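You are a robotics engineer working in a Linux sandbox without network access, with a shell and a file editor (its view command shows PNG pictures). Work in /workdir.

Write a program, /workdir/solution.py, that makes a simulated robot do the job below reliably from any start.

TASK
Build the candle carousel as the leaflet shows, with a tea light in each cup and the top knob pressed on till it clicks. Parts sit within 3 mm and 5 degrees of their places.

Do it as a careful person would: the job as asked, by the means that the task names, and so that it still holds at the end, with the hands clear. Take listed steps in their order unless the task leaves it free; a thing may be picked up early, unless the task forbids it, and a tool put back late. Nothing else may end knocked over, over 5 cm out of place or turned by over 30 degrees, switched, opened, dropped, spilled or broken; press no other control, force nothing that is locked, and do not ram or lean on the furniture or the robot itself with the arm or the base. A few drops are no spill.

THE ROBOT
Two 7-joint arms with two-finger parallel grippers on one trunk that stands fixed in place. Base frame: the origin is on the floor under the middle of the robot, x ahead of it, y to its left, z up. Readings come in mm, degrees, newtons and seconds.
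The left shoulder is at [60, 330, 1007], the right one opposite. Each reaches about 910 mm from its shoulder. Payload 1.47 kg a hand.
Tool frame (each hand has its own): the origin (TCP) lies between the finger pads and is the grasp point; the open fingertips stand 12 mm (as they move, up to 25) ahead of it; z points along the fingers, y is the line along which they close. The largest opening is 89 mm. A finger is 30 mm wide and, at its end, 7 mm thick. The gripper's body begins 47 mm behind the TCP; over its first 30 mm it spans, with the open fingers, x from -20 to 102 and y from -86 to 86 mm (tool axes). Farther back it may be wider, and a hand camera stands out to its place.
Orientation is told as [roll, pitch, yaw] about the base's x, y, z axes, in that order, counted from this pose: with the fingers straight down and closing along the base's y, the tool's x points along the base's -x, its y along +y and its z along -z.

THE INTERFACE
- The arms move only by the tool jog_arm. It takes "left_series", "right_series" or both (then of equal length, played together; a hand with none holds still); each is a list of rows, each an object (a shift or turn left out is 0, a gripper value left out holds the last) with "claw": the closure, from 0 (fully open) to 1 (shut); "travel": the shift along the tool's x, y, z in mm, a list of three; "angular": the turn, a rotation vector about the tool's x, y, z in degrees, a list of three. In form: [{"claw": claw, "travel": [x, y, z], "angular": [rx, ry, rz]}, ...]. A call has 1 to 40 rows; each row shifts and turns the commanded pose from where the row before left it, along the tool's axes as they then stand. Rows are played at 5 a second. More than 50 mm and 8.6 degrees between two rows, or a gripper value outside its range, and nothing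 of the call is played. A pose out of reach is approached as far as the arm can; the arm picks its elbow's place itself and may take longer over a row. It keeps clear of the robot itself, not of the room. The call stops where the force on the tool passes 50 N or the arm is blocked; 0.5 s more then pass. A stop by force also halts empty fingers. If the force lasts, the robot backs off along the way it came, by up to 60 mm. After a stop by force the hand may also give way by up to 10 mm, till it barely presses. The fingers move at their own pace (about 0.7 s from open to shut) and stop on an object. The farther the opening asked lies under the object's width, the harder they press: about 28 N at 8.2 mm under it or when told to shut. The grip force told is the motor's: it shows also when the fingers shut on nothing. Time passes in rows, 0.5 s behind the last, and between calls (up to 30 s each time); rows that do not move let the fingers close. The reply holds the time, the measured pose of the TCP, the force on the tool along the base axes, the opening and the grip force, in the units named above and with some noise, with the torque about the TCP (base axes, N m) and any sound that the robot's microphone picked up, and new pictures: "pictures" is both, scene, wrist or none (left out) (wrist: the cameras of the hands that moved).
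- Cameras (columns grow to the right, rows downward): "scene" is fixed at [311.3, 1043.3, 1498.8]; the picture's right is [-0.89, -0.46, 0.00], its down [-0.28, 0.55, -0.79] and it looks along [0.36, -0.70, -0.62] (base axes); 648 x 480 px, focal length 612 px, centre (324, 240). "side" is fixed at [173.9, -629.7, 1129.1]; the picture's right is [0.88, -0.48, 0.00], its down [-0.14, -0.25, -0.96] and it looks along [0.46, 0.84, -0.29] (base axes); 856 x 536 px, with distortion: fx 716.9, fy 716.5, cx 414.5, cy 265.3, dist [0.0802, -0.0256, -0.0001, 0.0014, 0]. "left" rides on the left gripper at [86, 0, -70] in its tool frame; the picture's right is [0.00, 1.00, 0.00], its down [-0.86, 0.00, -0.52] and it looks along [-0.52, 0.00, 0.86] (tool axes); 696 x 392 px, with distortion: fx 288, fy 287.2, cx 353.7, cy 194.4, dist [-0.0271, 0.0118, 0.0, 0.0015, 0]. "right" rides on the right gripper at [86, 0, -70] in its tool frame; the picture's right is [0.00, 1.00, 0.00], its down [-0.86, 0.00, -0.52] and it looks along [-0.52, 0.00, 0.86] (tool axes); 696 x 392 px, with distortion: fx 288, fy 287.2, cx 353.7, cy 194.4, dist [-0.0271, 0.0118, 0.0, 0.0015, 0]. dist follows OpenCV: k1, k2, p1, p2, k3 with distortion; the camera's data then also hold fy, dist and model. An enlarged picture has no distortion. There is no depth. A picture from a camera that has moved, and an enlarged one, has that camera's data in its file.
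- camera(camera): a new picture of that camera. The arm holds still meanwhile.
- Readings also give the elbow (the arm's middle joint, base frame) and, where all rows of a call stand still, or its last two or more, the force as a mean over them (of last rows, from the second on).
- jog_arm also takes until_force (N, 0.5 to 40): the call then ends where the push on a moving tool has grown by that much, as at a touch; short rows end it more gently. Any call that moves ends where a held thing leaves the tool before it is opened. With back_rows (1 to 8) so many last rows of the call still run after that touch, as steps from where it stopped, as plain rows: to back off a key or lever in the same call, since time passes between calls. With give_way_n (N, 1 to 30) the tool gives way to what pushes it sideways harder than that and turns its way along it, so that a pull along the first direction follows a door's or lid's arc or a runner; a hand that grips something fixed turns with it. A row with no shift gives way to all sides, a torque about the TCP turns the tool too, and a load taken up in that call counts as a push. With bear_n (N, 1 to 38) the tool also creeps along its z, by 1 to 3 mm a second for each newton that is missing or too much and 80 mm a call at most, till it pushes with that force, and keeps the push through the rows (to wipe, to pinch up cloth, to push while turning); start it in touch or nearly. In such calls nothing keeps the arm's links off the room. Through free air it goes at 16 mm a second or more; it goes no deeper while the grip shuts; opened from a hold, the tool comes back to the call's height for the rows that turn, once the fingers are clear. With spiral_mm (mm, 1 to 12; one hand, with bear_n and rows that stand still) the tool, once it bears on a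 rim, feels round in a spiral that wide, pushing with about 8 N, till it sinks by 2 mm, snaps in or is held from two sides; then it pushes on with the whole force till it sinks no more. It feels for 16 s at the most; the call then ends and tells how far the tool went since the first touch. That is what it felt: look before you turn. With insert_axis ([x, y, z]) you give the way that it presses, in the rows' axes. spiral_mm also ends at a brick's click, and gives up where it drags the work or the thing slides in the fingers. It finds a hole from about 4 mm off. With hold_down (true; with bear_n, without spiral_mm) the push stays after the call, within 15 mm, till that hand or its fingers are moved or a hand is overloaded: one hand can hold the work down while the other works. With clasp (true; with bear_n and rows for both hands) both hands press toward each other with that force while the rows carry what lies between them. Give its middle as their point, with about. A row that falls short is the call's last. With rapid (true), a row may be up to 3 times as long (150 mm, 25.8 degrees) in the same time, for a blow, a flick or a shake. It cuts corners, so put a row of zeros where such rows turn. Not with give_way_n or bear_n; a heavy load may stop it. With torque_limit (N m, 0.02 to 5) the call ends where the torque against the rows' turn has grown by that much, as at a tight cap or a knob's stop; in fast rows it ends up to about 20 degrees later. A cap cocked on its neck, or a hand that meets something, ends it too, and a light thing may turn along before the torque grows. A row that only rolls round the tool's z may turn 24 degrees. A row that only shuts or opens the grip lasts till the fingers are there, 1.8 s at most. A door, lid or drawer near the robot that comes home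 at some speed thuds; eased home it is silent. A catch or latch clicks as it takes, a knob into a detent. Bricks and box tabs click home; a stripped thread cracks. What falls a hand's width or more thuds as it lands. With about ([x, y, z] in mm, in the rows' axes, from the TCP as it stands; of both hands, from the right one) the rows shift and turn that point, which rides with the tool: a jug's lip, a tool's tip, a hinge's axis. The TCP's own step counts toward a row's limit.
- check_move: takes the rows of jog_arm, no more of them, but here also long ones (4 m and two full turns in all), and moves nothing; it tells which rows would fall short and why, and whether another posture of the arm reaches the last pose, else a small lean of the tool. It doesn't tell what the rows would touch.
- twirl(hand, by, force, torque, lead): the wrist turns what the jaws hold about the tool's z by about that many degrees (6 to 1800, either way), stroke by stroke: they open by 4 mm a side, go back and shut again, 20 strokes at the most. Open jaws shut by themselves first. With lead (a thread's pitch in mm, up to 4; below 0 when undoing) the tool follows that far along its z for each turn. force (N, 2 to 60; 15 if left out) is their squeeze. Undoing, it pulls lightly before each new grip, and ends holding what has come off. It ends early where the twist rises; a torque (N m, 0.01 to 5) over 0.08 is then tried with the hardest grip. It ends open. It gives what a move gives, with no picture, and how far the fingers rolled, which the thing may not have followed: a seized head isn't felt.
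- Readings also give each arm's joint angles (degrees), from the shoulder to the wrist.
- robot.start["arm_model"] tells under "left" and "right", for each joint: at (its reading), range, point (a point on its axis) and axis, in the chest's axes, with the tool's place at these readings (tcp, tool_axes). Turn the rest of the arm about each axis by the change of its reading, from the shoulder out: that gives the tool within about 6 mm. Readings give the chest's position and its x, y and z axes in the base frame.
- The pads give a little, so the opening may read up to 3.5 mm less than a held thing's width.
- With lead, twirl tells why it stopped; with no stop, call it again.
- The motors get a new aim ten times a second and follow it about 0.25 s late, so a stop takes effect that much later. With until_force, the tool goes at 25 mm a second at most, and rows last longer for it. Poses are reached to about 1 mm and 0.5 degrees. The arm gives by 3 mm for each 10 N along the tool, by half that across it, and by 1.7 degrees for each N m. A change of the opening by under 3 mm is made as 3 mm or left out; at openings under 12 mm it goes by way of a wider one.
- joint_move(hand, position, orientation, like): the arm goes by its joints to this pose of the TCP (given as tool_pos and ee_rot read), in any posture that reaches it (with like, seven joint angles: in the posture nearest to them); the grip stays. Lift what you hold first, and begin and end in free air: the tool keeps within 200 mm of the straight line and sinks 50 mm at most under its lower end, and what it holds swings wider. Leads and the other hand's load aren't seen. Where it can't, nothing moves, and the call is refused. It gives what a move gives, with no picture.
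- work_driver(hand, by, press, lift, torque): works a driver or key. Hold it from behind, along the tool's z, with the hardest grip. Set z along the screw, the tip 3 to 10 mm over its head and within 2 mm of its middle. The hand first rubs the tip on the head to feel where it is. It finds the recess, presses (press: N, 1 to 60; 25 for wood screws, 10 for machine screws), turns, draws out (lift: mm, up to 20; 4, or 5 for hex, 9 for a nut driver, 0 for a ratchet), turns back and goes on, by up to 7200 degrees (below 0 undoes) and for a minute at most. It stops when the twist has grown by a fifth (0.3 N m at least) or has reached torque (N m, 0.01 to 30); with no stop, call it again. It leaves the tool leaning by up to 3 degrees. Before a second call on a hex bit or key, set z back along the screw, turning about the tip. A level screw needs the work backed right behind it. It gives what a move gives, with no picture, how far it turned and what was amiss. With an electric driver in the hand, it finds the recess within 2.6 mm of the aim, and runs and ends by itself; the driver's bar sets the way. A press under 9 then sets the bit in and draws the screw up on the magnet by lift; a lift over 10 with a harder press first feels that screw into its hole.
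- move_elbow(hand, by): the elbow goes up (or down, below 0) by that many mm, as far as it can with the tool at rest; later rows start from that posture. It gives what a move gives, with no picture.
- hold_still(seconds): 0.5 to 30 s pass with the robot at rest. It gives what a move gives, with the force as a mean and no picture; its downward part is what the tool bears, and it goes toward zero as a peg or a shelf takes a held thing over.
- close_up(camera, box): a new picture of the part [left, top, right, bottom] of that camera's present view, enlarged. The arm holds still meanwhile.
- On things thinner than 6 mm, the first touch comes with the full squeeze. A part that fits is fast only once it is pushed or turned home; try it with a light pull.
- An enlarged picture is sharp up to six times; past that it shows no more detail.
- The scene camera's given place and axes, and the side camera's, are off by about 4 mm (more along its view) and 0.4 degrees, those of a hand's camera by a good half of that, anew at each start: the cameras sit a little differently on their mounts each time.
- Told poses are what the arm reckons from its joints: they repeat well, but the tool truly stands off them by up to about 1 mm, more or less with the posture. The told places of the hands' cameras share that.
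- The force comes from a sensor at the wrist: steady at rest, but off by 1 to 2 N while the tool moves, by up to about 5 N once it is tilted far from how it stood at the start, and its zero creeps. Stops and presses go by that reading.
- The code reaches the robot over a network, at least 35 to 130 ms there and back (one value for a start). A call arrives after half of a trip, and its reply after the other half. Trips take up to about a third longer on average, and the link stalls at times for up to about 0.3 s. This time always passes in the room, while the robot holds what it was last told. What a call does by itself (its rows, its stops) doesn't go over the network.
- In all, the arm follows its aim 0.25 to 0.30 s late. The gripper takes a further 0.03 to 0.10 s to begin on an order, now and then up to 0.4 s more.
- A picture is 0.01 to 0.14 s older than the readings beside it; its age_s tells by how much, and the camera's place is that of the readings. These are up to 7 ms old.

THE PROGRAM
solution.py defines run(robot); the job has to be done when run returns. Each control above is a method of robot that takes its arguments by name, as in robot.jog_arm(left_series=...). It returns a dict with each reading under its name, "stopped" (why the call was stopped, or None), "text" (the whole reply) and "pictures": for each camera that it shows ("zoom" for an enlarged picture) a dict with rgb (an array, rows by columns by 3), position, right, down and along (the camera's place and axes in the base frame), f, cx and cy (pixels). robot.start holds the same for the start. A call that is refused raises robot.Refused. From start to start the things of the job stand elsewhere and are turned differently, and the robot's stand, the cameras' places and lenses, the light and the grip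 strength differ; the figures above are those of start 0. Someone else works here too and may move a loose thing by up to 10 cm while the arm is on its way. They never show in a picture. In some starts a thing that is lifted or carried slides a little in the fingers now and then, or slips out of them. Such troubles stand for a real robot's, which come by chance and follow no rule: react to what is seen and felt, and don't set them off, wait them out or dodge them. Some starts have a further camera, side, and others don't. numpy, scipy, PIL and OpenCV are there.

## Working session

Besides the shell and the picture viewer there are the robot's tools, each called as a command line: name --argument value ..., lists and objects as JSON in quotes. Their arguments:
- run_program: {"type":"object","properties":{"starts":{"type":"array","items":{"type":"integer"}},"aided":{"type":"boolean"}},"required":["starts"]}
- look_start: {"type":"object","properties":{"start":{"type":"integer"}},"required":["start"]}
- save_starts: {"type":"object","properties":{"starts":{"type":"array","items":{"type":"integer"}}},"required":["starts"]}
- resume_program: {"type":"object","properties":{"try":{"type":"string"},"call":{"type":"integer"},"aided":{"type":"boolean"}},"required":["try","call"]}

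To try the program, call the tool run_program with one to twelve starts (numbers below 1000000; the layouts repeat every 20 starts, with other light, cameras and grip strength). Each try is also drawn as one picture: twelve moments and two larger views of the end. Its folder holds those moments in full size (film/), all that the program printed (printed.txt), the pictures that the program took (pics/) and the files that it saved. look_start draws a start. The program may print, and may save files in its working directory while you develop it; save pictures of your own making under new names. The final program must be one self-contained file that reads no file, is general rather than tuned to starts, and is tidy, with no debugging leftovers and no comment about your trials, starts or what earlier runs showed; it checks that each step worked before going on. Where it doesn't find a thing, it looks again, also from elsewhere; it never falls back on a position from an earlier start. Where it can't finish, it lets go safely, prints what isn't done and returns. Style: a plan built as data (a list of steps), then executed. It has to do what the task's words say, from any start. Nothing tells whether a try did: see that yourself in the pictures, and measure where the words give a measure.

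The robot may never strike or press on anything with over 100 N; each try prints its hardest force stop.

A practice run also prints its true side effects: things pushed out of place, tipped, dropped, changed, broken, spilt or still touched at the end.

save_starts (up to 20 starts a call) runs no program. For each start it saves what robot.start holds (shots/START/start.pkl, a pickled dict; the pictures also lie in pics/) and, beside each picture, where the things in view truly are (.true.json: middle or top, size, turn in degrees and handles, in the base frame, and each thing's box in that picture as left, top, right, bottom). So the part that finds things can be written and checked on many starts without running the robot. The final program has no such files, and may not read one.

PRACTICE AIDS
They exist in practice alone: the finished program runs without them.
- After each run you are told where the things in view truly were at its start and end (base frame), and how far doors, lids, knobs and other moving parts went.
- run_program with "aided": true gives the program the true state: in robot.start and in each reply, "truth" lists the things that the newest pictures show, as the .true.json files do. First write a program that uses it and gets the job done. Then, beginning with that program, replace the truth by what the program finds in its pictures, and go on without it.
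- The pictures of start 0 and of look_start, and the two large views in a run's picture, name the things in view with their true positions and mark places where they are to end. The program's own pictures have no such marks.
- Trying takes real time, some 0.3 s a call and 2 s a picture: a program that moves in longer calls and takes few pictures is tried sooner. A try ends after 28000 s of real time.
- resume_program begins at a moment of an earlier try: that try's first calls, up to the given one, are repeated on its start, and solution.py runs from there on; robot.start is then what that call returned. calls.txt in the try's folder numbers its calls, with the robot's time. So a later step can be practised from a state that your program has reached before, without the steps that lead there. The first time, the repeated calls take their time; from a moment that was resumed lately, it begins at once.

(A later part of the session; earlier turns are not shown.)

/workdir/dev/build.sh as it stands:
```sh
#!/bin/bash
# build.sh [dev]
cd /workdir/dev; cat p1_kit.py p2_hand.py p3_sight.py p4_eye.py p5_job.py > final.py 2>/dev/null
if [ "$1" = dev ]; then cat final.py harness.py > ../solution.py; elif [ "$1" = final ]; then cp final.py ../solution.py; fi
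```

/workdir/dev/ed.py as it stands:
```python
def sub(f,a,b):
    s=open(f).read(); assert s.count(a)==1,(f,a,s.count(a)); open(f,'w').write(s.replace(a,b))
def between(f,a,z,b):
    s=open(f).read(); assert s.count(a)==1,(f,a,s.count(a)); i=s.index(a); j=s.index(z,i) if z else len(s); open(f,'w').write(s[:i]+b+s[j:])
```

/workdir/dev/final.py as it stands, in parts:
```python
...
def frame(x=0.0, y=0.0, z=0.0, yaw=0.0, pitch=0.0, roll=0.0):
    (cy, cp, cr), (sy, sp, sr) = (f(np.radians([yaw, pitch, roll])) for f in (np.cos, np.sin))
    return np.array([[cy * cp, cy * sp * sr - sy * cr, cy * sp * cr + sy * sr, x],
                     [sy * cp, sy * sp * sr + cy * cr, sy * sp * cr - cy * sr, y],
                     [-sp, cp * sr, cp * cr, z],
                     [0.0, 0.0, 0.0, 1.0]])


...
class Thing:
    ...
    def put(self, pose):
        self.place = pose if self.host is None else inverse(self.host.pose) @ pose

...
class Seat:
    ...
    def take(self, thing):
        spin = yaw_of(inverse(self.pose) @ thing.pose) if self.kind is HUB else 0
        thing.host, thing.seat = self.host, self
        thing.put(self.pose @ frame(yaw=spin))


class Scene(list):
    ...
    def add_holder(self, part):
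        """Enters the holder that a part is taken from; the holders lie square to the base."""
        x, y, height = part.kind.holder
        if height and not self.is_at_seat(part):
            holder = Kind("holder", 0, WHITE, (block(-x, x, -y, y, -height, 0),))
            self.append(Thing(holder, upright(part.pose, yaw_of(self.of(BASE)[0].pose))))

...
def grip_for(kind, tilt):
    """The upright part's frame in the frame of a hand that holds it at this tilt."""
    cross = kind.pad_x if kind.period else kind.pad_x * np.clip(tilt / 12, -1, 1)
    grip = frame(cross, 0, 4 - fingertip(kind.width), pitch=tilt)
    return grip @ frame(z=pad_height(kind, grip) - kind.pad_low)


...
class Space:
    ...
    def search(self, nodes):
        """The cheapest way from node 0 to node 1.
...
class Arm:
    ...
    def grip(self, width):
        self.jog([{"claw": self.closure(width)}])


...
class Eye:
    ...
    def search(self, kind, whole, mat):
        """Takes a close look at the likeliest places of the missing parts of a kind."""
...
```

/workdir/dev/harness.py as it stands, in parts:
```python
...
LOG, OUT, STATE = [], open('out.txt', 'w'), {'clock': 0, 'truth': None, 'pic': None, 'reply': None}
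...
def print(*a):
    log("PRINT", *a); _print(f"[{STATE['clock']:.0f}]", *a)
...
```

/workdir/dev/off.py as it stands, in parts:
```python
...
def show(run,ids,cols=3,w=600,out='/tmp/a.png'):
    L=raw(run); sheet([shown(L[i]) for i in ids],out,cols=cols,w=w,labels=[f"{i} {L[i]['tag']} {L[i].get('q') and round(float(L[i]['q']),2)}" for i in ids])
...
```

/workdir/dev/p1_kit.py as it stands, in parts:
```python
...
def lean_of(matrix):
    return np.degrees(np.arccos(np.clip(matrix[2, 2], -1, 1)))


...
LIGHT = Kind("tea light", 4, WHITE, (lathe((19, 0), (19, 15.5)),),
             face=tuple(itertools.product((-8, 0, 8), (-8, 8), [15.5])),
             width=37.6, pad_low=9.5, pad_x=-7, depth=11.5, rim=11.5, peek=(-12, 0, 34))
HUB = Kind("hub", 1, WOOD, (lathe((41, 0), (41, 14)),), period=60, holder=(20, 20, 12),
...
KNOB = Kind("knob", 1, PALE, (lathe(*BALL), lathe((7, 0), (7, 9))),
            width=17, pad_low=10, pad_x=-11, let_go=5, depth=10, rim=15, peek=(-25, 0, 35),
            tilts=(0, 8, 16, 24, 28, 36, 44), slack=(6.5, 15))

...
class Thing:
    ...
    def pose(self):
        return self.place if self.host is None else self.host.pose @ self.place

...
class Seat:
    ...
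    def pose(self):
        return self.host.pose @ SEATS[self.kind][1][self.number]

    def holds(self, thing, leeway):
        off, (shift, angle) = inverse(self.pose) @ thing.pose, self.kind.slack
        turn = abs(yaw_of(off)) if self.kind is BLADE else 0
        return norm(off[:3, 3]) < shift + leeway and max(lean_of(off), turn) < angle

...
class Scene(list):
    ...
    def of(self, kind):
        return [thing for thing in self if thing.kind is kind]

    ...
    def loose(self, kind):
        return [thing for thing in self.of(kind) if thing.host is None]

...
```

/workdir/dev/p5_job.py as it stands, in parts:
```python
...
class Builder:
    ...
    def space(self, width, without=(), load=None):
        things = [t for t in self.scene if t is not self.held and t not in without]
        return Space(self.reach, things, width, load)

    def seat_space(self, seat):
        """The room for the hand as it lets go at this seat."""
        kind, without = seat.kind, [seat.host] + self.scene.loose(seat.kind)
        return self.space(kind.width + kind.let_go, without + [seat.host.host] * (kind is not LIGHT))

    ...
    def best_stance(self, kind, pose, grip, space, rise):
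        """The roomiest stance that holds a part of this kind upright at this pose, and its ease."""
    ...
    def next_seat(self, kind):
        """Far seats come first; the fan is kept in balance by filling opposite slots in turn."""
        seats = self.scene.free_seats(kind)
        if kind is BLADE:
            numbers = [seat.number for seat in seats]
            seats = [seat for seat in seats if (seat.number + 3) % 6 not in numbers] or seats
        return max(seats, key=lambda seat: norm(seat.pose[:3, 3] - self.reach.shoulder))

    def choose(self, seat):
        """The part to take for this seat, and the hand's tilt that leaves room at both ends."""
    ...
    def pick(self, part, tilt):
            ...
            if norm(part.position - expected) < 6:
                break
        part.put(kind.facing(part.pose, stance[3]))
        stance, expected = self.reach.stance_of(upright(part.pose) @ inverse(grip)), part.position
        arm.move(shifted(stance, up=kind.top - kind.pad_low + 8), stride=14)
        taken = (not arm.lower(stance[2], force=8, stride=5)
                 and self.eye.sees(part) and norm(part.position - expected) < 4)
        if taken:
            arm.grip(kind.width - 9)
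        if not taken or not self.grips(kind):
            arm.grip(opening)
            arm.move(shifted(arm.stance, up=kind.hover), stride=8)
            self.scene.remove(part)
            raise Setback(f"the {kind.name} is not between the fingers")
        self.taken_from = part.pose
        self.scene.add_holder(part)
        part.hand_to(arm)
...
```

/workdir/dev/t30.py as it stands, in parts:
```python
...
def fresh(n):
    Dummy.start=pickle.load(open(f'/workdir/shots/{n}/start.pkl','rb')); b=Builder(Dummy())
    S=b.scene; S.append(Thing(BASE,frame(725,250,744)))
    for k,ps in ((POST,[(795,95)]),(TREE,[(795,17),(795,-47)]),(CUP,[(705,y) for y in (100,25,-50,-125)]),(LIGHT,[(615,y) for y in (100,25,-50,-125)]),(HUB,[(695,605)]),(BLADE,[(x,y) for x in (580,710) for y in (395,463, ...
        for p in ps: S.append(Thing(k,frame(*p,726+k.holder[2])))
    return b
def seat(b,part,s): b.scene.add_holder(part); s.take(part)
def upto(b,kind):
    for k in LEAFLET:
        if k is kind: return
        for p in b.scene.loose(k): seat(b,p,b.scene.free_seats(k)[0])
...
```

View /workdir/runs/025_start60/film.png

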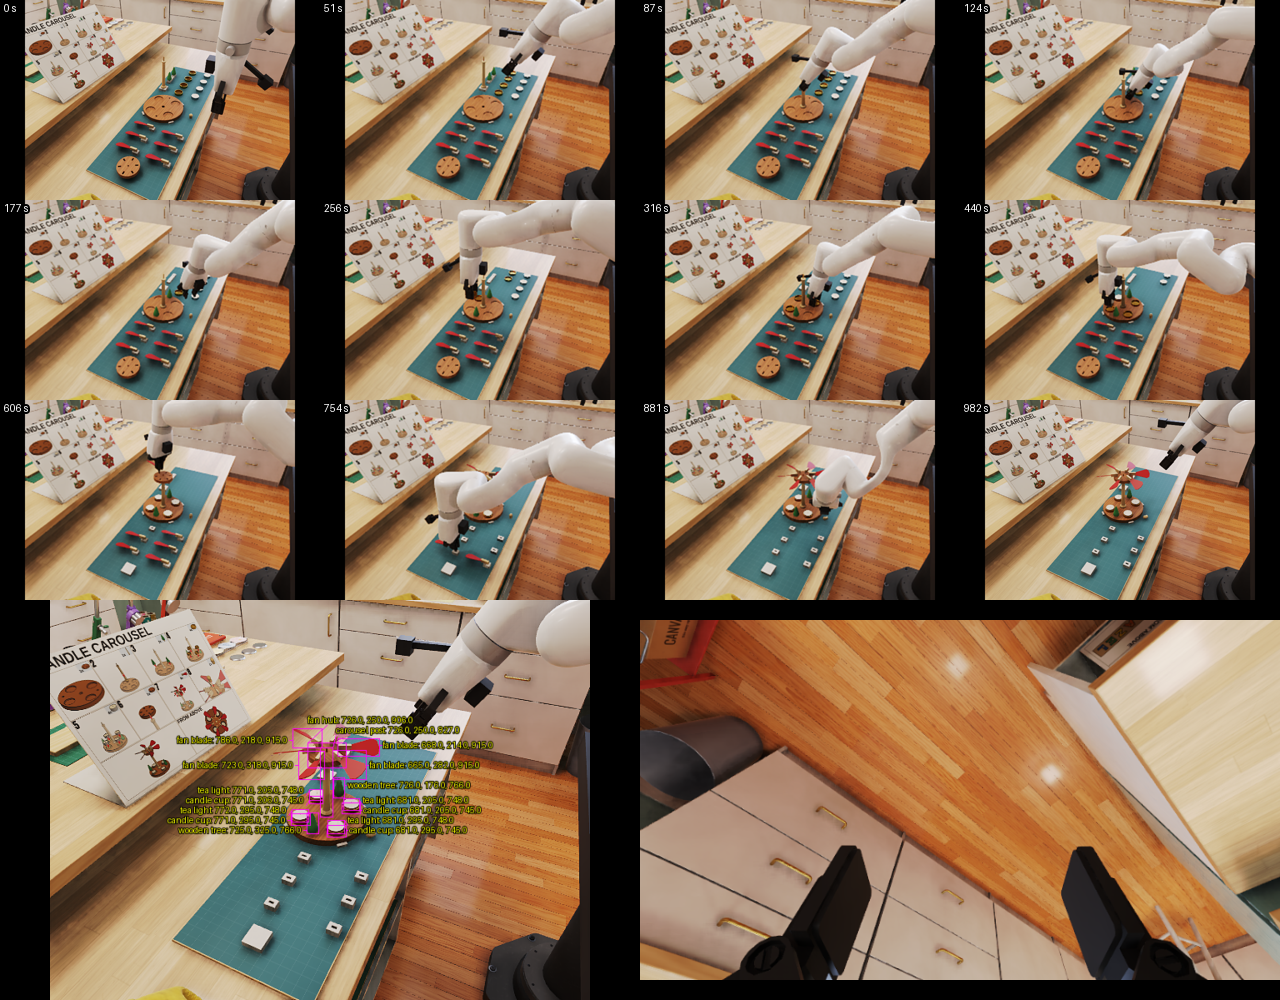

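View /workdir/runs/025_start64/film.png

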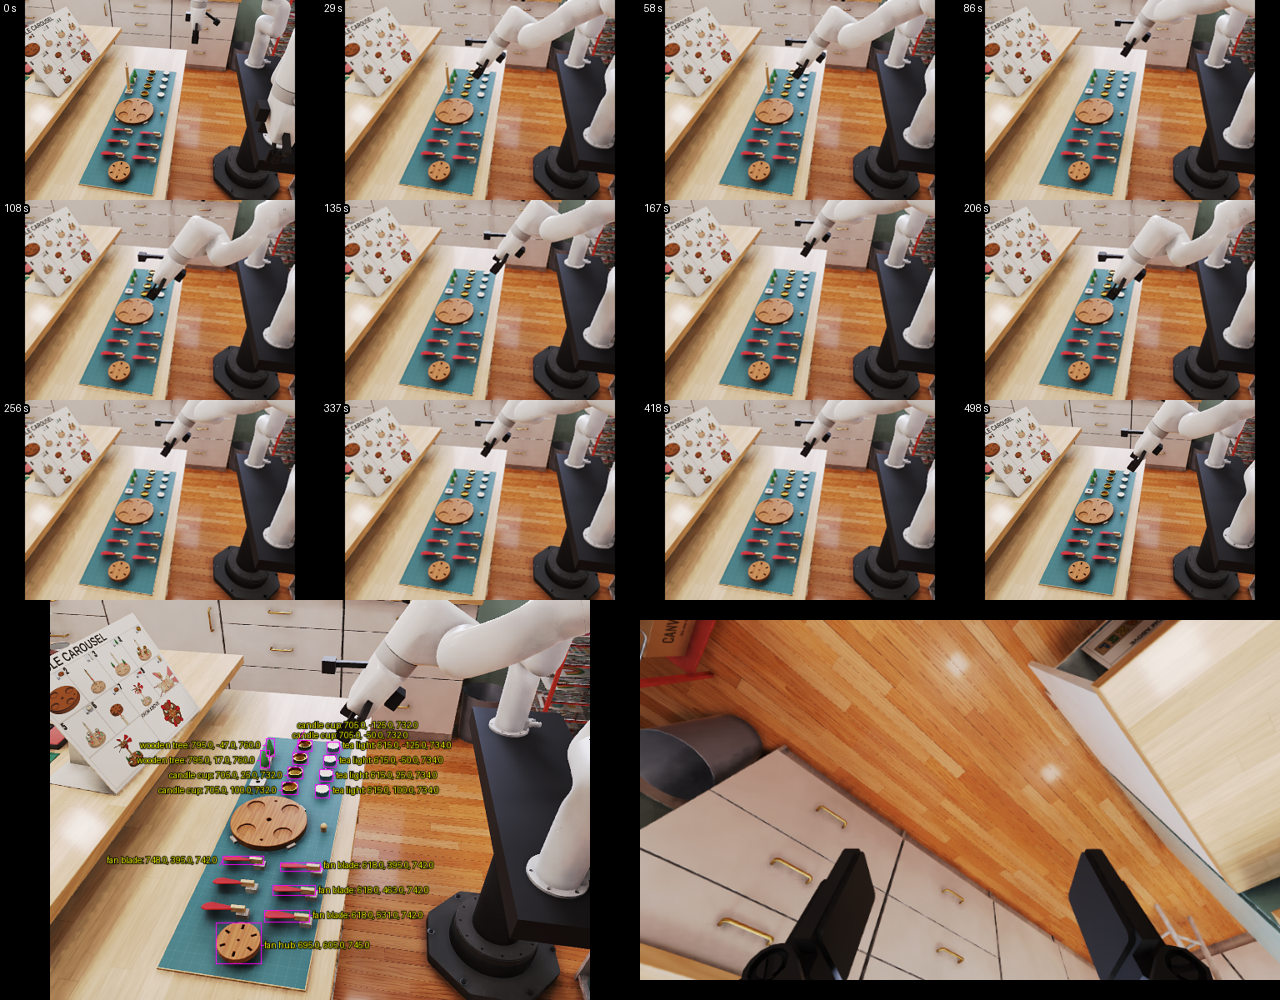

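```bash
cd /workdir/dev; python - <<'E'
import re,glob,numpy as np
n=0
for f in sorted(glob.glob('/workdir/runs/01[1-9]*/out.txt')+glob.glob('/workdir/runs/02[15]*/out.txt')):
    n+=1; ev=[]; k=0
    for l in open(f):
        m=re.search(r'PICK (.*?) \[.*?\](.*)',l)
        if m: kind=m.group(1); k+=1; tilt=m.group(2).strip(); t0=None
        if re.search(r'grip \S+ -> ',l): t0=float(l[1:7]); F=l.split()[-1]
        m=re.search(r'see#\d+ (\w+) (.*?) held q=(\S+) at .*? d \[(.*?)\]',l)
        if m:
            d=np.array(m.group(4).split(),float)
            if np.linalg.norm(d[:3])>1.6 or np.linalg.norm(d[3:])>4 or m.group(3)=='None' or float(m.group(3))<.3: ev.append(f"   slide {k} {kind}{tilt} {m.group(1)} q{m.group(3)} {d}")
        if 'STOPPED' in l and 'left the tool' in l: ev.append(f"   OUT {k} {kind}{tilt} F{F} after {float(l[1:7])-(t0 or 0):.1f}s {l.split('STOPPED')[1][:20]}")
    if ev: print(f.split('/')[-2]); print('\n'.join(ev))
print(n)
E
```

```text
015_start20
   slide 1 post(26,) pick q0.63 [ 0.1  1.1  2.5 -0.3  1.   0. ]
   slide 1 post(26,) peek q0.66 [ 0.2  1.6  0.4  0.3  0.2 -0. ]
   slide 2 tree(28,) peek q0.6 [ 1.   1.7 -0.1  0.3 -0.1  0.1]
   slide 3 tree(28,) pick q0.6 [ 0.3  0.2  0.8 -4.8  0.1  0. ]
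   slide 3 tree(28,) peek q0.57 [-1.5  1.6  0.9  1.9  6.4 -0. ]
   slide 3 tree(28,) peek q0.56 [-0.5  1.6  0.7  0.9  3.3  0. ]
   slide 3 tree(28,) peek q0.52 [-1.4  1.5  0.5  0.5  4.2  0.1]
   slide 4 cup(12,) peek q0.59 [ 1.4  0.9  0.7  0.1  0.2 -0. ]
   slide 5 cup(0,) peek q0.53 [ 1.3  1.3  1.3 -0.  -0.  -0. ]
   slide 5 cup(0,) peek q0.51 [ 1.2  1.2  1.2  1.1 -6.1  0. ]
   slide 5 cup(0,) peek q0.45 [ 1.6  0.6 -0.  -0.3 -3.7 -0.1]
   slide 5 cup(0,) peek q0.45 [ 1.4  0.2 -1.3 -0.4 -4.7  0. ]
015_start21
   slide 1 post(26,) pick q0.61 [-0.4 -1.   2.1  0.1  0.9  0. ]
017_start20
   slide 1 post(26,) pick q0.62 [-0.3 -0.3  2.5  0.1  0.8 -0. ]
017_start21
   slide 1 post(26,) pick q0.6 [-0.2 -0.2  2.3 -0.1  0.8  0. ]
017_start25
   slide 1 post(26,) pick q0.6 [-0.3  0.1  2.3  0.1  0.6 -0. ]
018_start22
   slide 19 knob(0,) approach q0.54 [-0.   2.   1.5  8.2  0.3 -0. ]
018_start26
   slide 15 blade(4,) approach q0.57 [-0.6  0.2 -1.3  0.9  4.2 -0. ]
018_start29
   slide 1 post(26,) pick q0.58 [ 0.1  0.   2.9  0.3  0.2 -0. ]
018_start30
   slide 1 post(26,) pick q0.6 [-0.7  0.3  1.8 -0.2  1.   0. ]
018_start33
   slide 10 tea light(0,) approach q0.69 [-0.2 -0.  -2.4 -0.4  0.9  0. ]
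018_start36
   slide 1 post(26,) pick q0.61 [-0.1 -0.4  3.   0.6  1.4 -0. ]
   slide 2 tree(28,) approach q0.57 [-0.9  0.   0.   0.1  5.  -0. ]
   OUT 11 tea light(4,) F24.2 after 2.7s  stopped in row 3 (l
019_start27
   OUT 9 tea light(0,) F23.2 after 3.0s  stopped in row 3 (l
019_start39
   slide 1 post(26,) pick q0.6 [-0.3  0.1  2.8 -0.2  0.8  0. ]
019_start40
   slide 1 post(26,) pick q0.6 [-0.3  0.1  2.6  0.1  0.9 -0. ]
019_start43
   slide 1 post(26,) pick q0.61 [-0.1 -0.1  2.1 -0.   0.5  0. ]
019_start44
   slide 1 post(26,) pick q0.62 [-0.2 -0.1  2.2 -0.1  0.7  0. ]
019_start45
   slide 1 post(26,) pick q0.57 [-0.1 -0.1  2.3  0.2  0.9 -0. ]
019_start46
   slide 1 post(26,) pick q0.59 [-0.1  0.   2.3 -0.   0.8  0. ]
021_start49
   slide 11 tea light(4,) approach q0.75 [  1.9  -0.4   0.2  -1.4 -11.1  -0.1]
   slide 11 tea light(4,) approach q0.79 [ 1.1 -0.1  0.  -0.6 -5.9 -0.1]
021_start50
   slide 5 cup(16,) approach q0.58 [ 0.7 -0.3 -0.3 -1.3 -5.4 -0.1]
021_start51
   OUT 10 tea light(0,) F26.9 after 12.4s  stopped in row 1 (l
021_start56
   OUT 11 tea light(4,) F27.7 after 16.9s  stopped in row 2 (l
021_start57
   slide 11 tea light(0,) approach q0.67 [ 0.  -0.  -2.6  0.2  0.9 -0. ]
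025_start59
   slide 11 tea light(4,) pick q0.63 [-1.5  0.  -0.7  0.9 -0.4  0. ]
025_start60
   OUT 19 knob(28,) F21.3 after 11.6s  stopped in row 5 (l
025_start63
   slide 9 tea light(0,) approach q0.67 [-0.1  0.  -2.3  0.4  0.9 -0. ]
025_start64
   OUT 1 post(26,) F19.6 after 8.3s  stopped in row 10 (
025_start66
   slide 12 hub(16,) approach q0.58 [-1.7 -0.  -1.1 -0.1  3.9 -0.1]
025_start67
   slide 20 knob(24,) pick q0.76 [  0.1  -2.3   0.6 -10.1   0.9   0.1]
68
```

```bash
cd /workdir/dev; python - <<'E'
import re,glob,numpy as np,collections
np.set_printoptions(precision=1,suppress=True,linewidth=200)
D=collections.defaultdict(list)
for f in sorted(glob.glob('/workdir/runs/01[6-9]*/out.txt')+glob.glob('/workdir/runs/02[15]*/out.txt')):
    for l in open(f):
        m=re.search(r'see#\d+ (\w+) (.*?) held q=(\S+) at .*? d \[(.*?)\]',l)
        if m: D[m.group(2),m.group(1)].append((f.split('/')[-2],np.array(m.group(4).split(),float)))
for k,v in sorted(D.items()):
    a=np.array([d for _,d in v]); print(k,len(a),'dz',np.percentile(a[:,2],[0,1,5,50,95,100]),'rot',np.percentile(np.linalg.norm(a[:,3:],axis=1),[50,95,99,100]))
for k in (('tea light','approach'),('tea light','pick'),('cup','approach'),('blade','approach'),('tree','approach'),('post','approach'),('hub','approach')):
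    print(k,[(r[-7:],d.round(1).tolist()) for r,d in D[k] if d[2]<-.9 or np.linalg.norm(d[3:])>2.5][:12])
E
for r in 021_start51 021_start56 019_start27; do grep -B9 -A1 "STOPPED" ../runs/$r/out.txt | cut -c1-170; done
```

```text
('blade', 'approach') 297 dz [-1.4 -1.4 -0.7 -0.1  0.1  0.1] rot [0.2 1.2 3.1 4.3]
('blade', 'pick') 294 dz [-1.  -0.2 -0.1  0.1  0.5  0.7] rot [0.5 1.4 2.2 3. ]
('cup', 'approach') 211 dz [-0.3 -0.2 -0.1  0.1  0.8  0.9] rot [0.1 0.4 1.8 5.6]
('cup', 'pick') 207 dz [-0.6 -0.6 -0.5 -0.3 -0.1  0.1] rot [0.3 0.6 0.7 0.7]
('hub', 'approach') 49 dz [-1.1 -1.  -0.3  0.   0.1  0.1] rot [0.2 1.3 3.6 3.9]
('hub', 'pick') 49 dz [0.  0.  0.  0.1 0.3 0.3] rot [0.2 0.6 0.7 0.8]
('knob', 'approach') 48 dz [-0.1 -0.1  0.   0.2  0.4  1.5] rot [0.2 0.6 4.6 8.2]
('knob', 'pick') 48 dz [-0.4 -0.4 -0.3  0.   0.3  0.6] rot [ 0.3  0.6  5.7 10.1]
('post', 'approach') 54 dz [-0.1 -0.1  0.   0.1  0.5  0.6] rot [0.1 0.1 0.2 0.2]
('post', 'pick') 55 dz [0.1 0.1 0.2 0.5 2.7 3. ] rot [0.6 1.3 1.5 1.5]
('tea light', 'approach') 203 dz [-2.6 -2.3 -0.3 -0.1  0.1  0.3] rot [ 1.2  1.5  3.9 11.2]
('tea light', 'pick') 199 dz [-1.1 -0.9 -0.7 -0.5 -0.4 -0.3] rot [0.8 1.1 1.2 1.2]
('tree', 'approach') 113 dz [-0.3 -0.2 -0.1  0.   0.1  0.7] rot [0.  0.7 1.3 5. ]
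('tree', 'pick') 108 dz [-0.1 -0.1  0.   0.1  0.3  0.6] rot [0.4 2.  3.1 3.7]
('tea light', 'approach') [('start33', [-0.2, -0.0, -2.4, -0.4, 0.9, 0.0]), ('start27', [0.6, -0.1, -0.0, -0.5, -3.9, -0.0]), ('start49', [1.9, -0.4, 0.2, -1.4, -11.1, -0.1]), ('start49', [1.1, -0.1, 0.0, -0.6, -5.9, -0.1]), ('start57', [0.0, -0.0, -2.6, 0.2, 0.9, -0.0]), ('start63', [-0.1, 0.0, -2.3, 0.4, 0.9, -0.0])]
('tea light', 'pick') [('start40', [-0.4, 0.0, -1.1, 0.4, 0.0, 0.0]), ('start51', [-0.6, 0.0, -1.0, 1.0, -0.0, 0.0])]
('cup', 'approach') [('start33', [-0.3, -0.0, 0.1, -0.2, 2.9, -0.0]), ('start50', [0.7, -0.3, -0.3, -1.3, -5.4, -0.1])]
('blade', 'approach') [('start21', [-0.2, 0.1, -1.4, 0.7, 2.4, 0.1]), ('start22', [-0.4, 0.2, -1.0, 0.5, 3.1, 0.0]), ('start26', [-0.6, 0.2, -1.3, 0.9, 4.2, -0.0]), ('start26', [-0.3, 0.2, -1.4, 0.5, 2.1, 0.2]), ('start41', [-0.5, 0.2, -1.0, 0.4, 2.8, 0.2]), ('start50', [-0.5, 0.2, -1.2, 0.8, 2.4, 0.3]), ('start51', [-0.2, 0.1, -1.4, 0.4, 1.7, 0.2]), ('start52', [-0.4, 0.0, -1.1, -0.1, 1.9, 0.1]), ('start52', [-0.6, 0.1, -1.4, 0.8, 3.9, -0.0]), ('start56', [-0.4, 0.1, -1.2, 0.3, 2.3, 0.3]), ('start63', [-0.5, 0.2, -1.4, 0.8, 3.2, -0.0]), ('start67', [-0.4, 0.3, -1.4, 0.6, 2.5, 0.1])]
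('tree', 'approach') [('start36', [-0.9, 0.0, 0.0, 0.1, 5.0, -0.0])]
('post', 'approach') []
('hub', 'approach') [('start56', [-1.3, 0.0, -0.8, 0.1, 3.2, 0.0]), ('start66', [-1.7, -0.0, -1.1, -0.1, 3.9, -0.1])]
[ 444.1 #300]     see#94 pick tea light q=0.73 at [614.6 -50.7 726.7] lean 0.3 d [-2.4  1.2 -0.4  0.1  0.2 -0. ]
[ 447.1 #302]     lower 8 N met False z 760.1 gap -0.2 side [0.3 0.4] F [ 0.2 -0.1  0.1] w 55.2
[ 448.1 #304]     see#95 pick tea light q=0.69 at [614.8 -50.6 726.9] lean 0.3 d [ 0.1  0.2  0.2  0.   0.2 -0. ]
[ 450.2 #305]     grip 28.6 -> 36.8 F 26.9
[ 455.1 #310]     see#96 pick tea light held q=0.62 at [614.2 -50.1 771.4] lean 0.3 d [-0.7 -0.  -0.7  0.3 -0.4  0. ]
[ 455.1 #310]     route to [670.4 202.5 808.7   8.6  -0.2   0.1] [14.] 0.4s
[ 460.3 #313]     see#97 approach tea light held q=0.7 at [669.2 202.  774.2] lean 1.3 d [-0.2  0.  -0.1 -0.1  1.1  0. ]
[ 460.3 #314]     see#98 place cup q=0.55 at [681.  204.  738.8] lean 0.4 d [-0.2 -0.1 -0.5  0.1 -0.  -0. ] seat-off [-0.2 -0.1 -0.5] lean 0.1 yaw 0.0
[ 460.3 #314]   INSERT tea light [681.7 204.  774.4   8.4   1.    0.2] pad 9.7
[ 462.6 #316]       STOPPED stopped in row 1 (left hand): the held thing left the tool; the commanded pose is now the measured one
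[ 462.6 #316] PRINT fit tea light 3: stopped in row 1 (left hand): the held thing left the tool; the commanded pose is now the measured one
[ 483.5 #326]     see#102 pick tea light q=0.72 at [ 615.1 -124.9  727.2] lean 0.1 d [-1.3  0.1  0.3  0.1  0.1  0. ]
[ 486.3 #328]     lower 8 N met False z 762.6 gap 1.0 side [0.9 0.1] F [-0.9 -0.6 -0.3] w 54.9
[ 487.3 #330]     see#103 pick tea light q=0.65 at [ 615.  -125.   727.2] lean 0.0 d [ 0.  -0.2  0.   0.   0.1 -0. ]
[ 489.2 #331]     grip 28.6 -> 37.2 F 27.7
[ 494.1 #336]     see#104 pick tea light held q=0.64 at [ 614.8 -123.8  771.8] lean 1.1 d [-0.4  0.1 -0.4  0.9 -0.5  0. ]
[ 494.1 #336]     route to [671.9 296.6 810.5  -3.1   3.5  -1. ] [14. 14.] 1.6s
[ 503.0 #340]     see#105 approach tea light held q=0.68 at [669.8 296.3 774.2] lean 1.2 d [ 0.2 -0.1 -0.3 -1.   0.9  0. ]
[ 503.0 #341]     see#106 place cup q=0.55 at [681.7 295.3 739.4] lean 0.1 d [ 0.1 -0.3 -0.  -0.  -0.1 -0. ] seat-off [ 0.1 -0.3 -0. ] lean 0.1 yaw 0.0
[ 503.0 #341]   INSERT tea light [683.2 295.2 776.9  -3.    4.4   0. ] pad 11.0
[ 506.1 #343]       STOPPED stopped in row 2 (left hand): the held thing left the tool; the commanded pose is now the measured one
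[ 506.1 #343] PRINT fit tea light 4: stopped in row 2 (left hand): the held thing left the tool; the commanded pose is now the measured one
[ 372.3 #247]   INSERTED tea light
[ 376.0 #251]     see#80 place cup q=0.7 at [771.2 205.  740.2] lean 0.3 d [ 0.5  0.3 -0.  -0.1 -0.   0. ] seat-off [0.5 0.5 1.1] lean 0.1 yaw 0.0
[ 376.0 #252]     see#81 place tea light q=0.72 at [771.6 205.4 742.4] lean 0.8 d [ 0.5 -0.2  0.7 -0.3  0.6  0. ] seat-off [0.4 0.4 0.7] lean 0.7 yaw -0.0
[ 376.0 #252] PICK tea light [614.3  24.9 727.6] (0,)
[ 376.0 #252]     route to [614.3  24.9 806.2 -28.8   0.    0. ] [ 6.5 14. ] 0.3s
[ 390.2 #257]     see#82 pick tea light q=0.72 at [615.1  25.  727.3] lean 0.2 d [ 0.7  0.5 -0.4  0.1  0.2 -0. ]
[ 393.1 #259]     lower 8 N met False z 760.9 gap 0.1 side [ 0.3 -0.1] F [0.3 0.  0.2] w 54.7
[ 394.2 #261]     see#83 pick tea light q=0.69 at [614.9  24.8 727.4] lean 0.3 d [-0.1 -0.3  0.1  0.   0.2 -0. ]
[ 395.9 #262]     grip 28.6 -> 37.2 F 23.2
[ 398.9 #264]       STOPPED stopped in row 3 (left hand): the held thing left the tool; the commanded pose is now the measured one
[ 398.9 #264] PRINT fit tea light 2: stopped in row 3 (left hand): the held thing left the tool; the commanded pose is now the measured one
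```

```bash
cd /workdir/runs; for r in 025_start64 025_start60 025_start61 025_start58 021_start56; do echo $r $(grep -h "grip .* -> " $r/out.txt | awk '{print $(NF-4)">"$(NF-2)":"$NF}'); done; cd ../dev; python -c "
from off import *
show('025_start60',[158,179,204,207,208,229],cols=3,w=560)
"
```

```text
025_start64 6.0>15.2:19.6
025_start60 6.0>15.1:20.9 17.0>26.0:27.3 17.0>26.0:22.7 33.5>42.0:27.7 33.5>42.8:24.7 33.5>42.8:25.0 33.5>42.8:25.1 28.6>37.6:27.1 28.6>37.2:23.0 28.6>36.7:27.4 28.6>37.2:27.3 72.0>80.8:23.7 -1.0>8.0:27.9 -1.0>8.0:28.2 -1.0>8.0:28.1 -1.0>8.0:27.9 -1.0>8.0:28.1 -1.0>8.0:27.8 8.0>16.8:21.3
025_start61 6.0>15.1:24.5 17.0>26.1:27.9 17.0>25.5:22.6 33.5>42.0:27.1 33.5>42.9:24.9 33.5>42.9:25.0 33.5>42.9:24.4 28.6>37.7:27.4 28.6>37.1:23.2 28.6>36.8:27.3 28.6>37.1:26.4 72.0>80.9:25.3 -1.0>8.1:28.0 -1.0>8.1:28.1 -1.0>8.1:28.0 -1.0>8.1:27.6 -1.0>8.1:27.8 -1.0>8.1:28.2 8.0>16.8:21.0
025_start58 6.0>15.2:24.7 17.0>26.0:22.5 17.0>26.0:27.7 33.5>42.0:27.2 33.5>42.8:24.6 33.5>42.8:25.4 33.5>42.8:24.9 28.6>37.6:27.2 28.6>37.2:22.3 28.6>36.8:27.2 28.6>37.2:27.0 72.0>81.2:23.6 -1.0>8.0:27.8 -1.0>8.0:27.8 -1.0>8.0:27.8 -1.0>8.0:27.8 -1.0>8.0:27.3 -1.0>8.0:27.4 8.0>16.8:22.0
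021_start56 6.0>15.2:22.5 17.0>26.0:27.4 17.0>26.0:22.4 33.5>42.0:26.9 33.5>42.8:25.2 33.5>42.8:25.0 33.5>42.8:25.3 28.6>37.6:27.3 28.6>37.2:22.5 28.6>36.8:28.0 28.6>37.2:27.7 72.0>80.9:24.6 -1.0>8.1:28.1 -1.0>8.1:28.0 -1.0>8.1:28.1 -1.0>8.1:27.5 -1.0>8.1:28.2 -1.0>8.1:27.9 8.0>16.8:20.8
```

View /tmp/a.png

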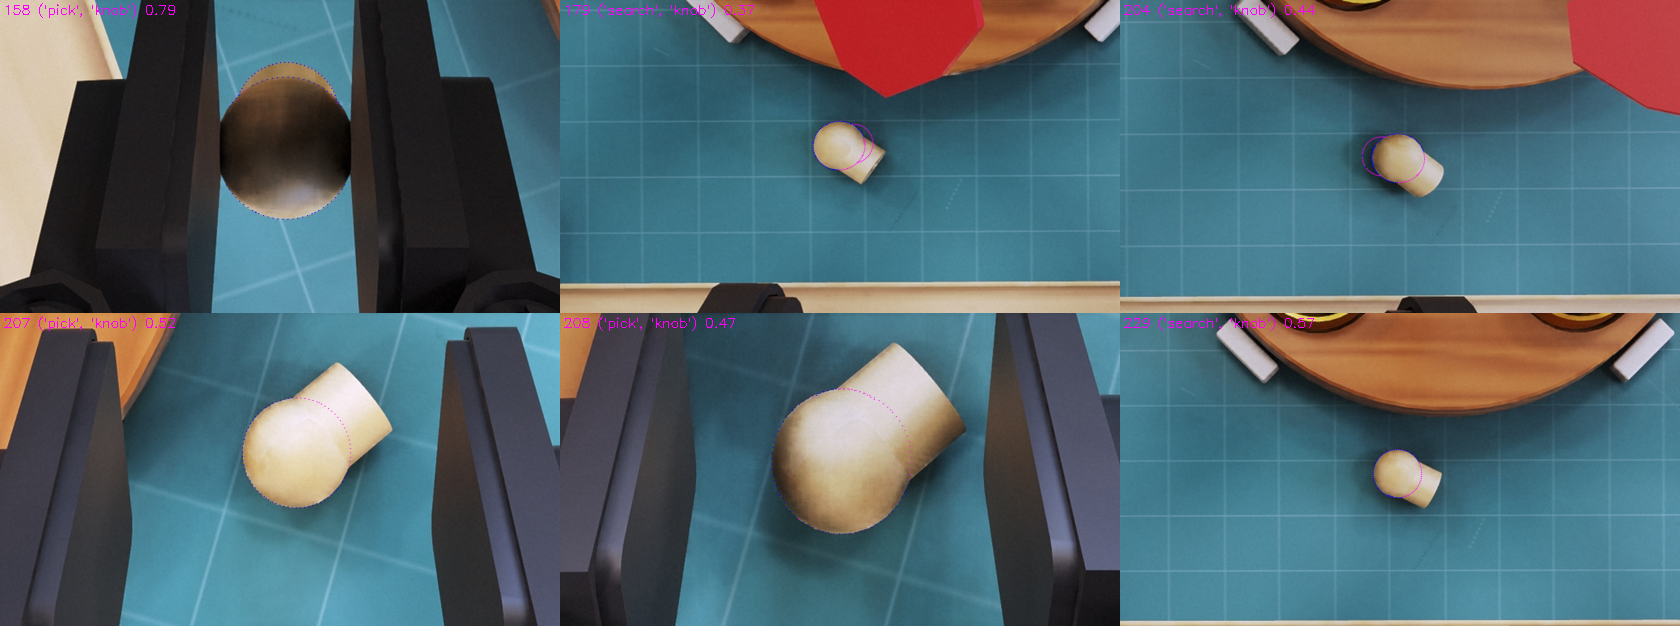

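```bash
cd /workdir/dev; mkdir -p keep/v25; cp p[1-5]*.py keep/v25/; python - <<'E'
from ed import *
sub('p1_kit.py','width=37.6, pad_low=9.5,','width=37.6, pad_low=5.5,')
sub('p1_kit.py','''width=17, pad_low=10, pad_x=-11, let_go=5, depth=10, rim=15, peek=(-25, 0, 35),
            tilts=(0, 8, 16, 24, 28, 36, 44),''','''width=17, pad_low=7.5, pad_x=-10, let_go=5, depth=10, rim=12, peek=(-25, 0, 35),
            tilts=(28, 24, 36, 44, 16, 8, 0),''')
sub('p1_kit.py','max(lean_of(off), turn) < angle','max(lean_of(off), turn) < angle + leeway')
sub('p5_job.py','''        kind, without = seat.kind, [seat.host] + self.scene.loose(seat.kind)
        return self.space(kind.width + kind.let_go, without + [seat.host.host] * (kind is not LIGHT))''','''        kind, host = seat.kind, seat.host
        return self.space(kind.width + kind.let_go, [host, host.host] + self.scene.loose(kind))''')
sub('p5_job.py','arm.grip(kind.width - 9)','arm.grip(kind.width - 13)')
E
./build.sh; cat > t32.py <<'E'
from t30 import *
for n in (0,3,9):
    b=fresh(n); upto(b,KNOB); part=b.scene.of(KNOB)[0]; s=b.next_seat(KNOB); sp=b.space(35,[part])
    print([(t,*[round(float(x),1) for x in (b.best_stance(KNOB,s.pose,grip_for(KNOB,t),b.seat_space(s),30)[0],b.best_stance(KNOB,part.pose,grip_for(KNOB,t),sp,45)[0])]) for t in KNOB.tilts], b.choose(s)[1])
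    b=fresh(n); upto(b,LIGHT)
    for i in range(4):
        s=b.next_seat(LIGHT); p,t=b.choose(s); e,st=b.best_stance(LIGHT,s.pose,grip_for(LIGHT,t),b.seat_space(s),31); print('  ',s.pose[:2,3],t,round(e,1),st[3].round()); seat(b,p,s)
E
python t32.py; cat ../runs/020_start40/out.txt | grep -c DROPPED
```

```text
[(28, 3.0, 11.7), (24, 1.8, 10.5), (36, 3.5, 10.7), (44, 3.4, 10.1), (16, -0.6, 4.0), (8, -0.7, -4.5), (0, 1.2, -12.4)] 28
   [770. 205.] 16 7.9 74.0
   [770. 295.] 0 7.7 9.0
   [680. 205.] 0 8.5 17.0
   [680. 295.] 0 9.0 -15.0
[(28, 3.0, 11.7), (24, 1.8, 10.5), (36, 3.5, 10.7), (44, 3.4, 10.1), (16, 0.6, 4.0), (8, -0.7, -4.5), (0, 1.2, -12.4)] 28
   [770. 205.] 16 7.8 74.0
   [770. 295.] 0 7.7 9.0
   [680. 205.] 0 8.5 17.0
   [680. 295.] 0 9.0 -15.0
[(28, 3.0, 11.7), (24, 1.8, 10.5), (36, 3.5, 10.7), (44, 3.4, 10.1), (16, 0.7, 4.0), (8, -0.7, -4.5), (0, 1.2, -12.4)] 28
   [770. 205.] 16 7.9 74.0
   [770. 295.] 0 7.7 9.0
   [680. 205.] 0 8.5 17.0
   [680. 295.] 0 9.0 -15.0
8
```

```bash
cd /workdir/dev; python - <<'E'
from ed import *
sub('t30.py','def seat(b,part,s): b.scene.add_holder(part); s.take(part)','def seat(b,part,s): b.scene.add_holder(part); part.put(s.pose); s.take(part)')
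E
python t32.py | grep "^\["; (timeout 400 python t30.py 1 knob 40 > /tmp/k.txt &  timeout 400 python t30.py 2 knob 40 > /tmp/c.txt; wait); cat /tmp/k.txt /tmp/c.txt | wc -l; grep -h FAIL /tmp/k.txt /tmp/c.txt
```

```text
[(28, 3.0, 5.6), (24, 2.0, 2.5), (36, 3.7, 10.9), (44, 2.9, 13.1), (16, -0.5, 6.2), (8, -0.8, -0.3), (0, 1.3, 5.6)] 28
[(28, 3.0, 5.6), (24, 2.0, 2.5), (36, 3.7, 10.9), (44, 2.9, 13.1), (16, 0.6, 6.2), (8, -0.8, -0.3), (0, 1.3, 5.6)] 28
[(28, 3.0, 5.6), (24, 2.0, 2.5), (36, 3.7, 10.9), (44, 2.9, 13.1), (16, 0.7, 6.3), (8, -0.8, -0.3), (0, 1.3, 5.6)] 28
80
9 knob 0 [617. 240.] ('FAIL', 0, 'no knob is found that the hand has room to take')
2 knob 0 [622. 289.] ('FAIL', 0, 'no knob is found that the hand has room to take')
18 knob 0 [639. 333.] ('FAIL', 0, 'no knob is found that the hand has room to take')
5 knob 0 [619. 199.] ('FAIL', 0, 'no knob is found that the hand has room to take')
10 knob 0 [618. 182.] ('FAIL', 0, 'no knob is found that the hand has room to take')
12 knob 0 [621. 297.] ('FAIL', 0, 'no knob is found that the hand has room to take')
3 knob 0 [622. 286.] ('FAIL', 0, 'no knob is found that the hand has room to take')
13 knob 0 [629. 184.] ('FAIL', 0, 'no knob is found that the hand has room to take')
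11 knob 0 [615. 273.] ('FAIL', 0, 'no free way for the hand')
18 knob 0 [615. 207.] ('FAIL', 0, 'no free way for the hand')
8 knob 0 [627. 194.] ('FAIL', 0, 'no free way for the hand')
5 knob 0 [619. 294.] ('FAIL', 0, 'no knob is found that the hand has room to take')
13 knob 0 [609. 268.] ('FAIL', 0, 'no knob is found that the hand has room to take')
10 knob 0 [629. 192.] ('FAIL', 0, 'no knob is found that the hand has room to take')
9 knob 0 [606. 266.] ('FAIL', 0, 'no knob is found that the hand has room to take')
19 knob 0 [611. 244.] ('FAIL', 0, 'no free way for the hand')
13 knob 0 [619. 264.] ('FAIL', 0, 'no knob is found that the hand has room to take')
10 knob 0 [610. 245.] ('FAIL', 0, 'no knob is found that the hand has room to take')
5 knob 0 [618. 240.] ('FAIL', 0, 'no knob is found that the hand has room to take')
3 knob 0 [608. 230.] ('FAIL', 0, 'no knob is found that the hand has room to take')
16 knob 0 [608. 245.] ('FAIL', 0, 'no knob is found that the hand has room to take')
```

```bash
cd /workdir/dev; cat > t33.py <<'E'
from t30 import *
pts=[(725-r*np.cos(a),250+r*np.sin(a)) for r in (111,116,122,129) for a in np.radians([0,12,24,36])]
for gape,hover in eval(sys.argv[1]):
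    res=[]
    for x,y in pts:
        b=fresh(3); upto(b,KNOB); part=b.scene.of(KNOB)[0]; part.put(frame(x,y,726)); sp=b.space(17+gape,[part])
        r=[(b.best_stance(KNOB,part.pose,grip_for(KNOB,t),sp,hover)[0],t) for t in (0,16,28,36,44,52,-28)]
        e,t=max(r); res.append(f'{e:.1f}@{t}')
    print(gape,hover,res,flush=True)
E
python t33.py "[(18,45),(8,45)]" > /tmp/k.txt &  python t33.py "[(8,30),(8,22)]" > /tmp/c.txt; wait; cat /tmp/k.txt /tmp/c.txt
```

```text
18 45 ['-0.1@28', '-0.1@28', '-0.0@0', '-0.1@28', '0.1@28', '-0.0@28', '-0.1@28', '0.3@52', '1.4@52', '2.6@44', '0.6@28', '1.4@52', '6.9@44', '6.6@52', '4.6@52', '7.2@52']
8 45 ['-0.1@28', '-0.1@28', '-0.0@0', '-0.1@28', '0.7@52', '0.1@52', '-0.1@28', '0.3@52', '5.1@52', '3.7@52', '0.7@-28', '3.0@52', '10.4@52', '10.0@44', '4.6@52', '8.6@52']
8 30 ['-0.1@28', '-0.1@28', '-0.0@0', '-0.1@28', '0.7@52', '0.6@44', '0.6@52', '0.3@52', '5.1@52', '3.7@52', '3.8@52', '3.0@52', '10.4@52', '10.0@44', '7.6@28', '8.6@52']
8 22 ['-0.1@28', '-0.1@28', '-0.0@0', '-0.1@28', '0.7@52', '0.6@44', '0.6@52', '0.3@52', '5.1@52', '3.7@52', '3.8@36', '3.0@52', '10.4@52', '10.0@44', '8.8@52', '8.6@52']
```

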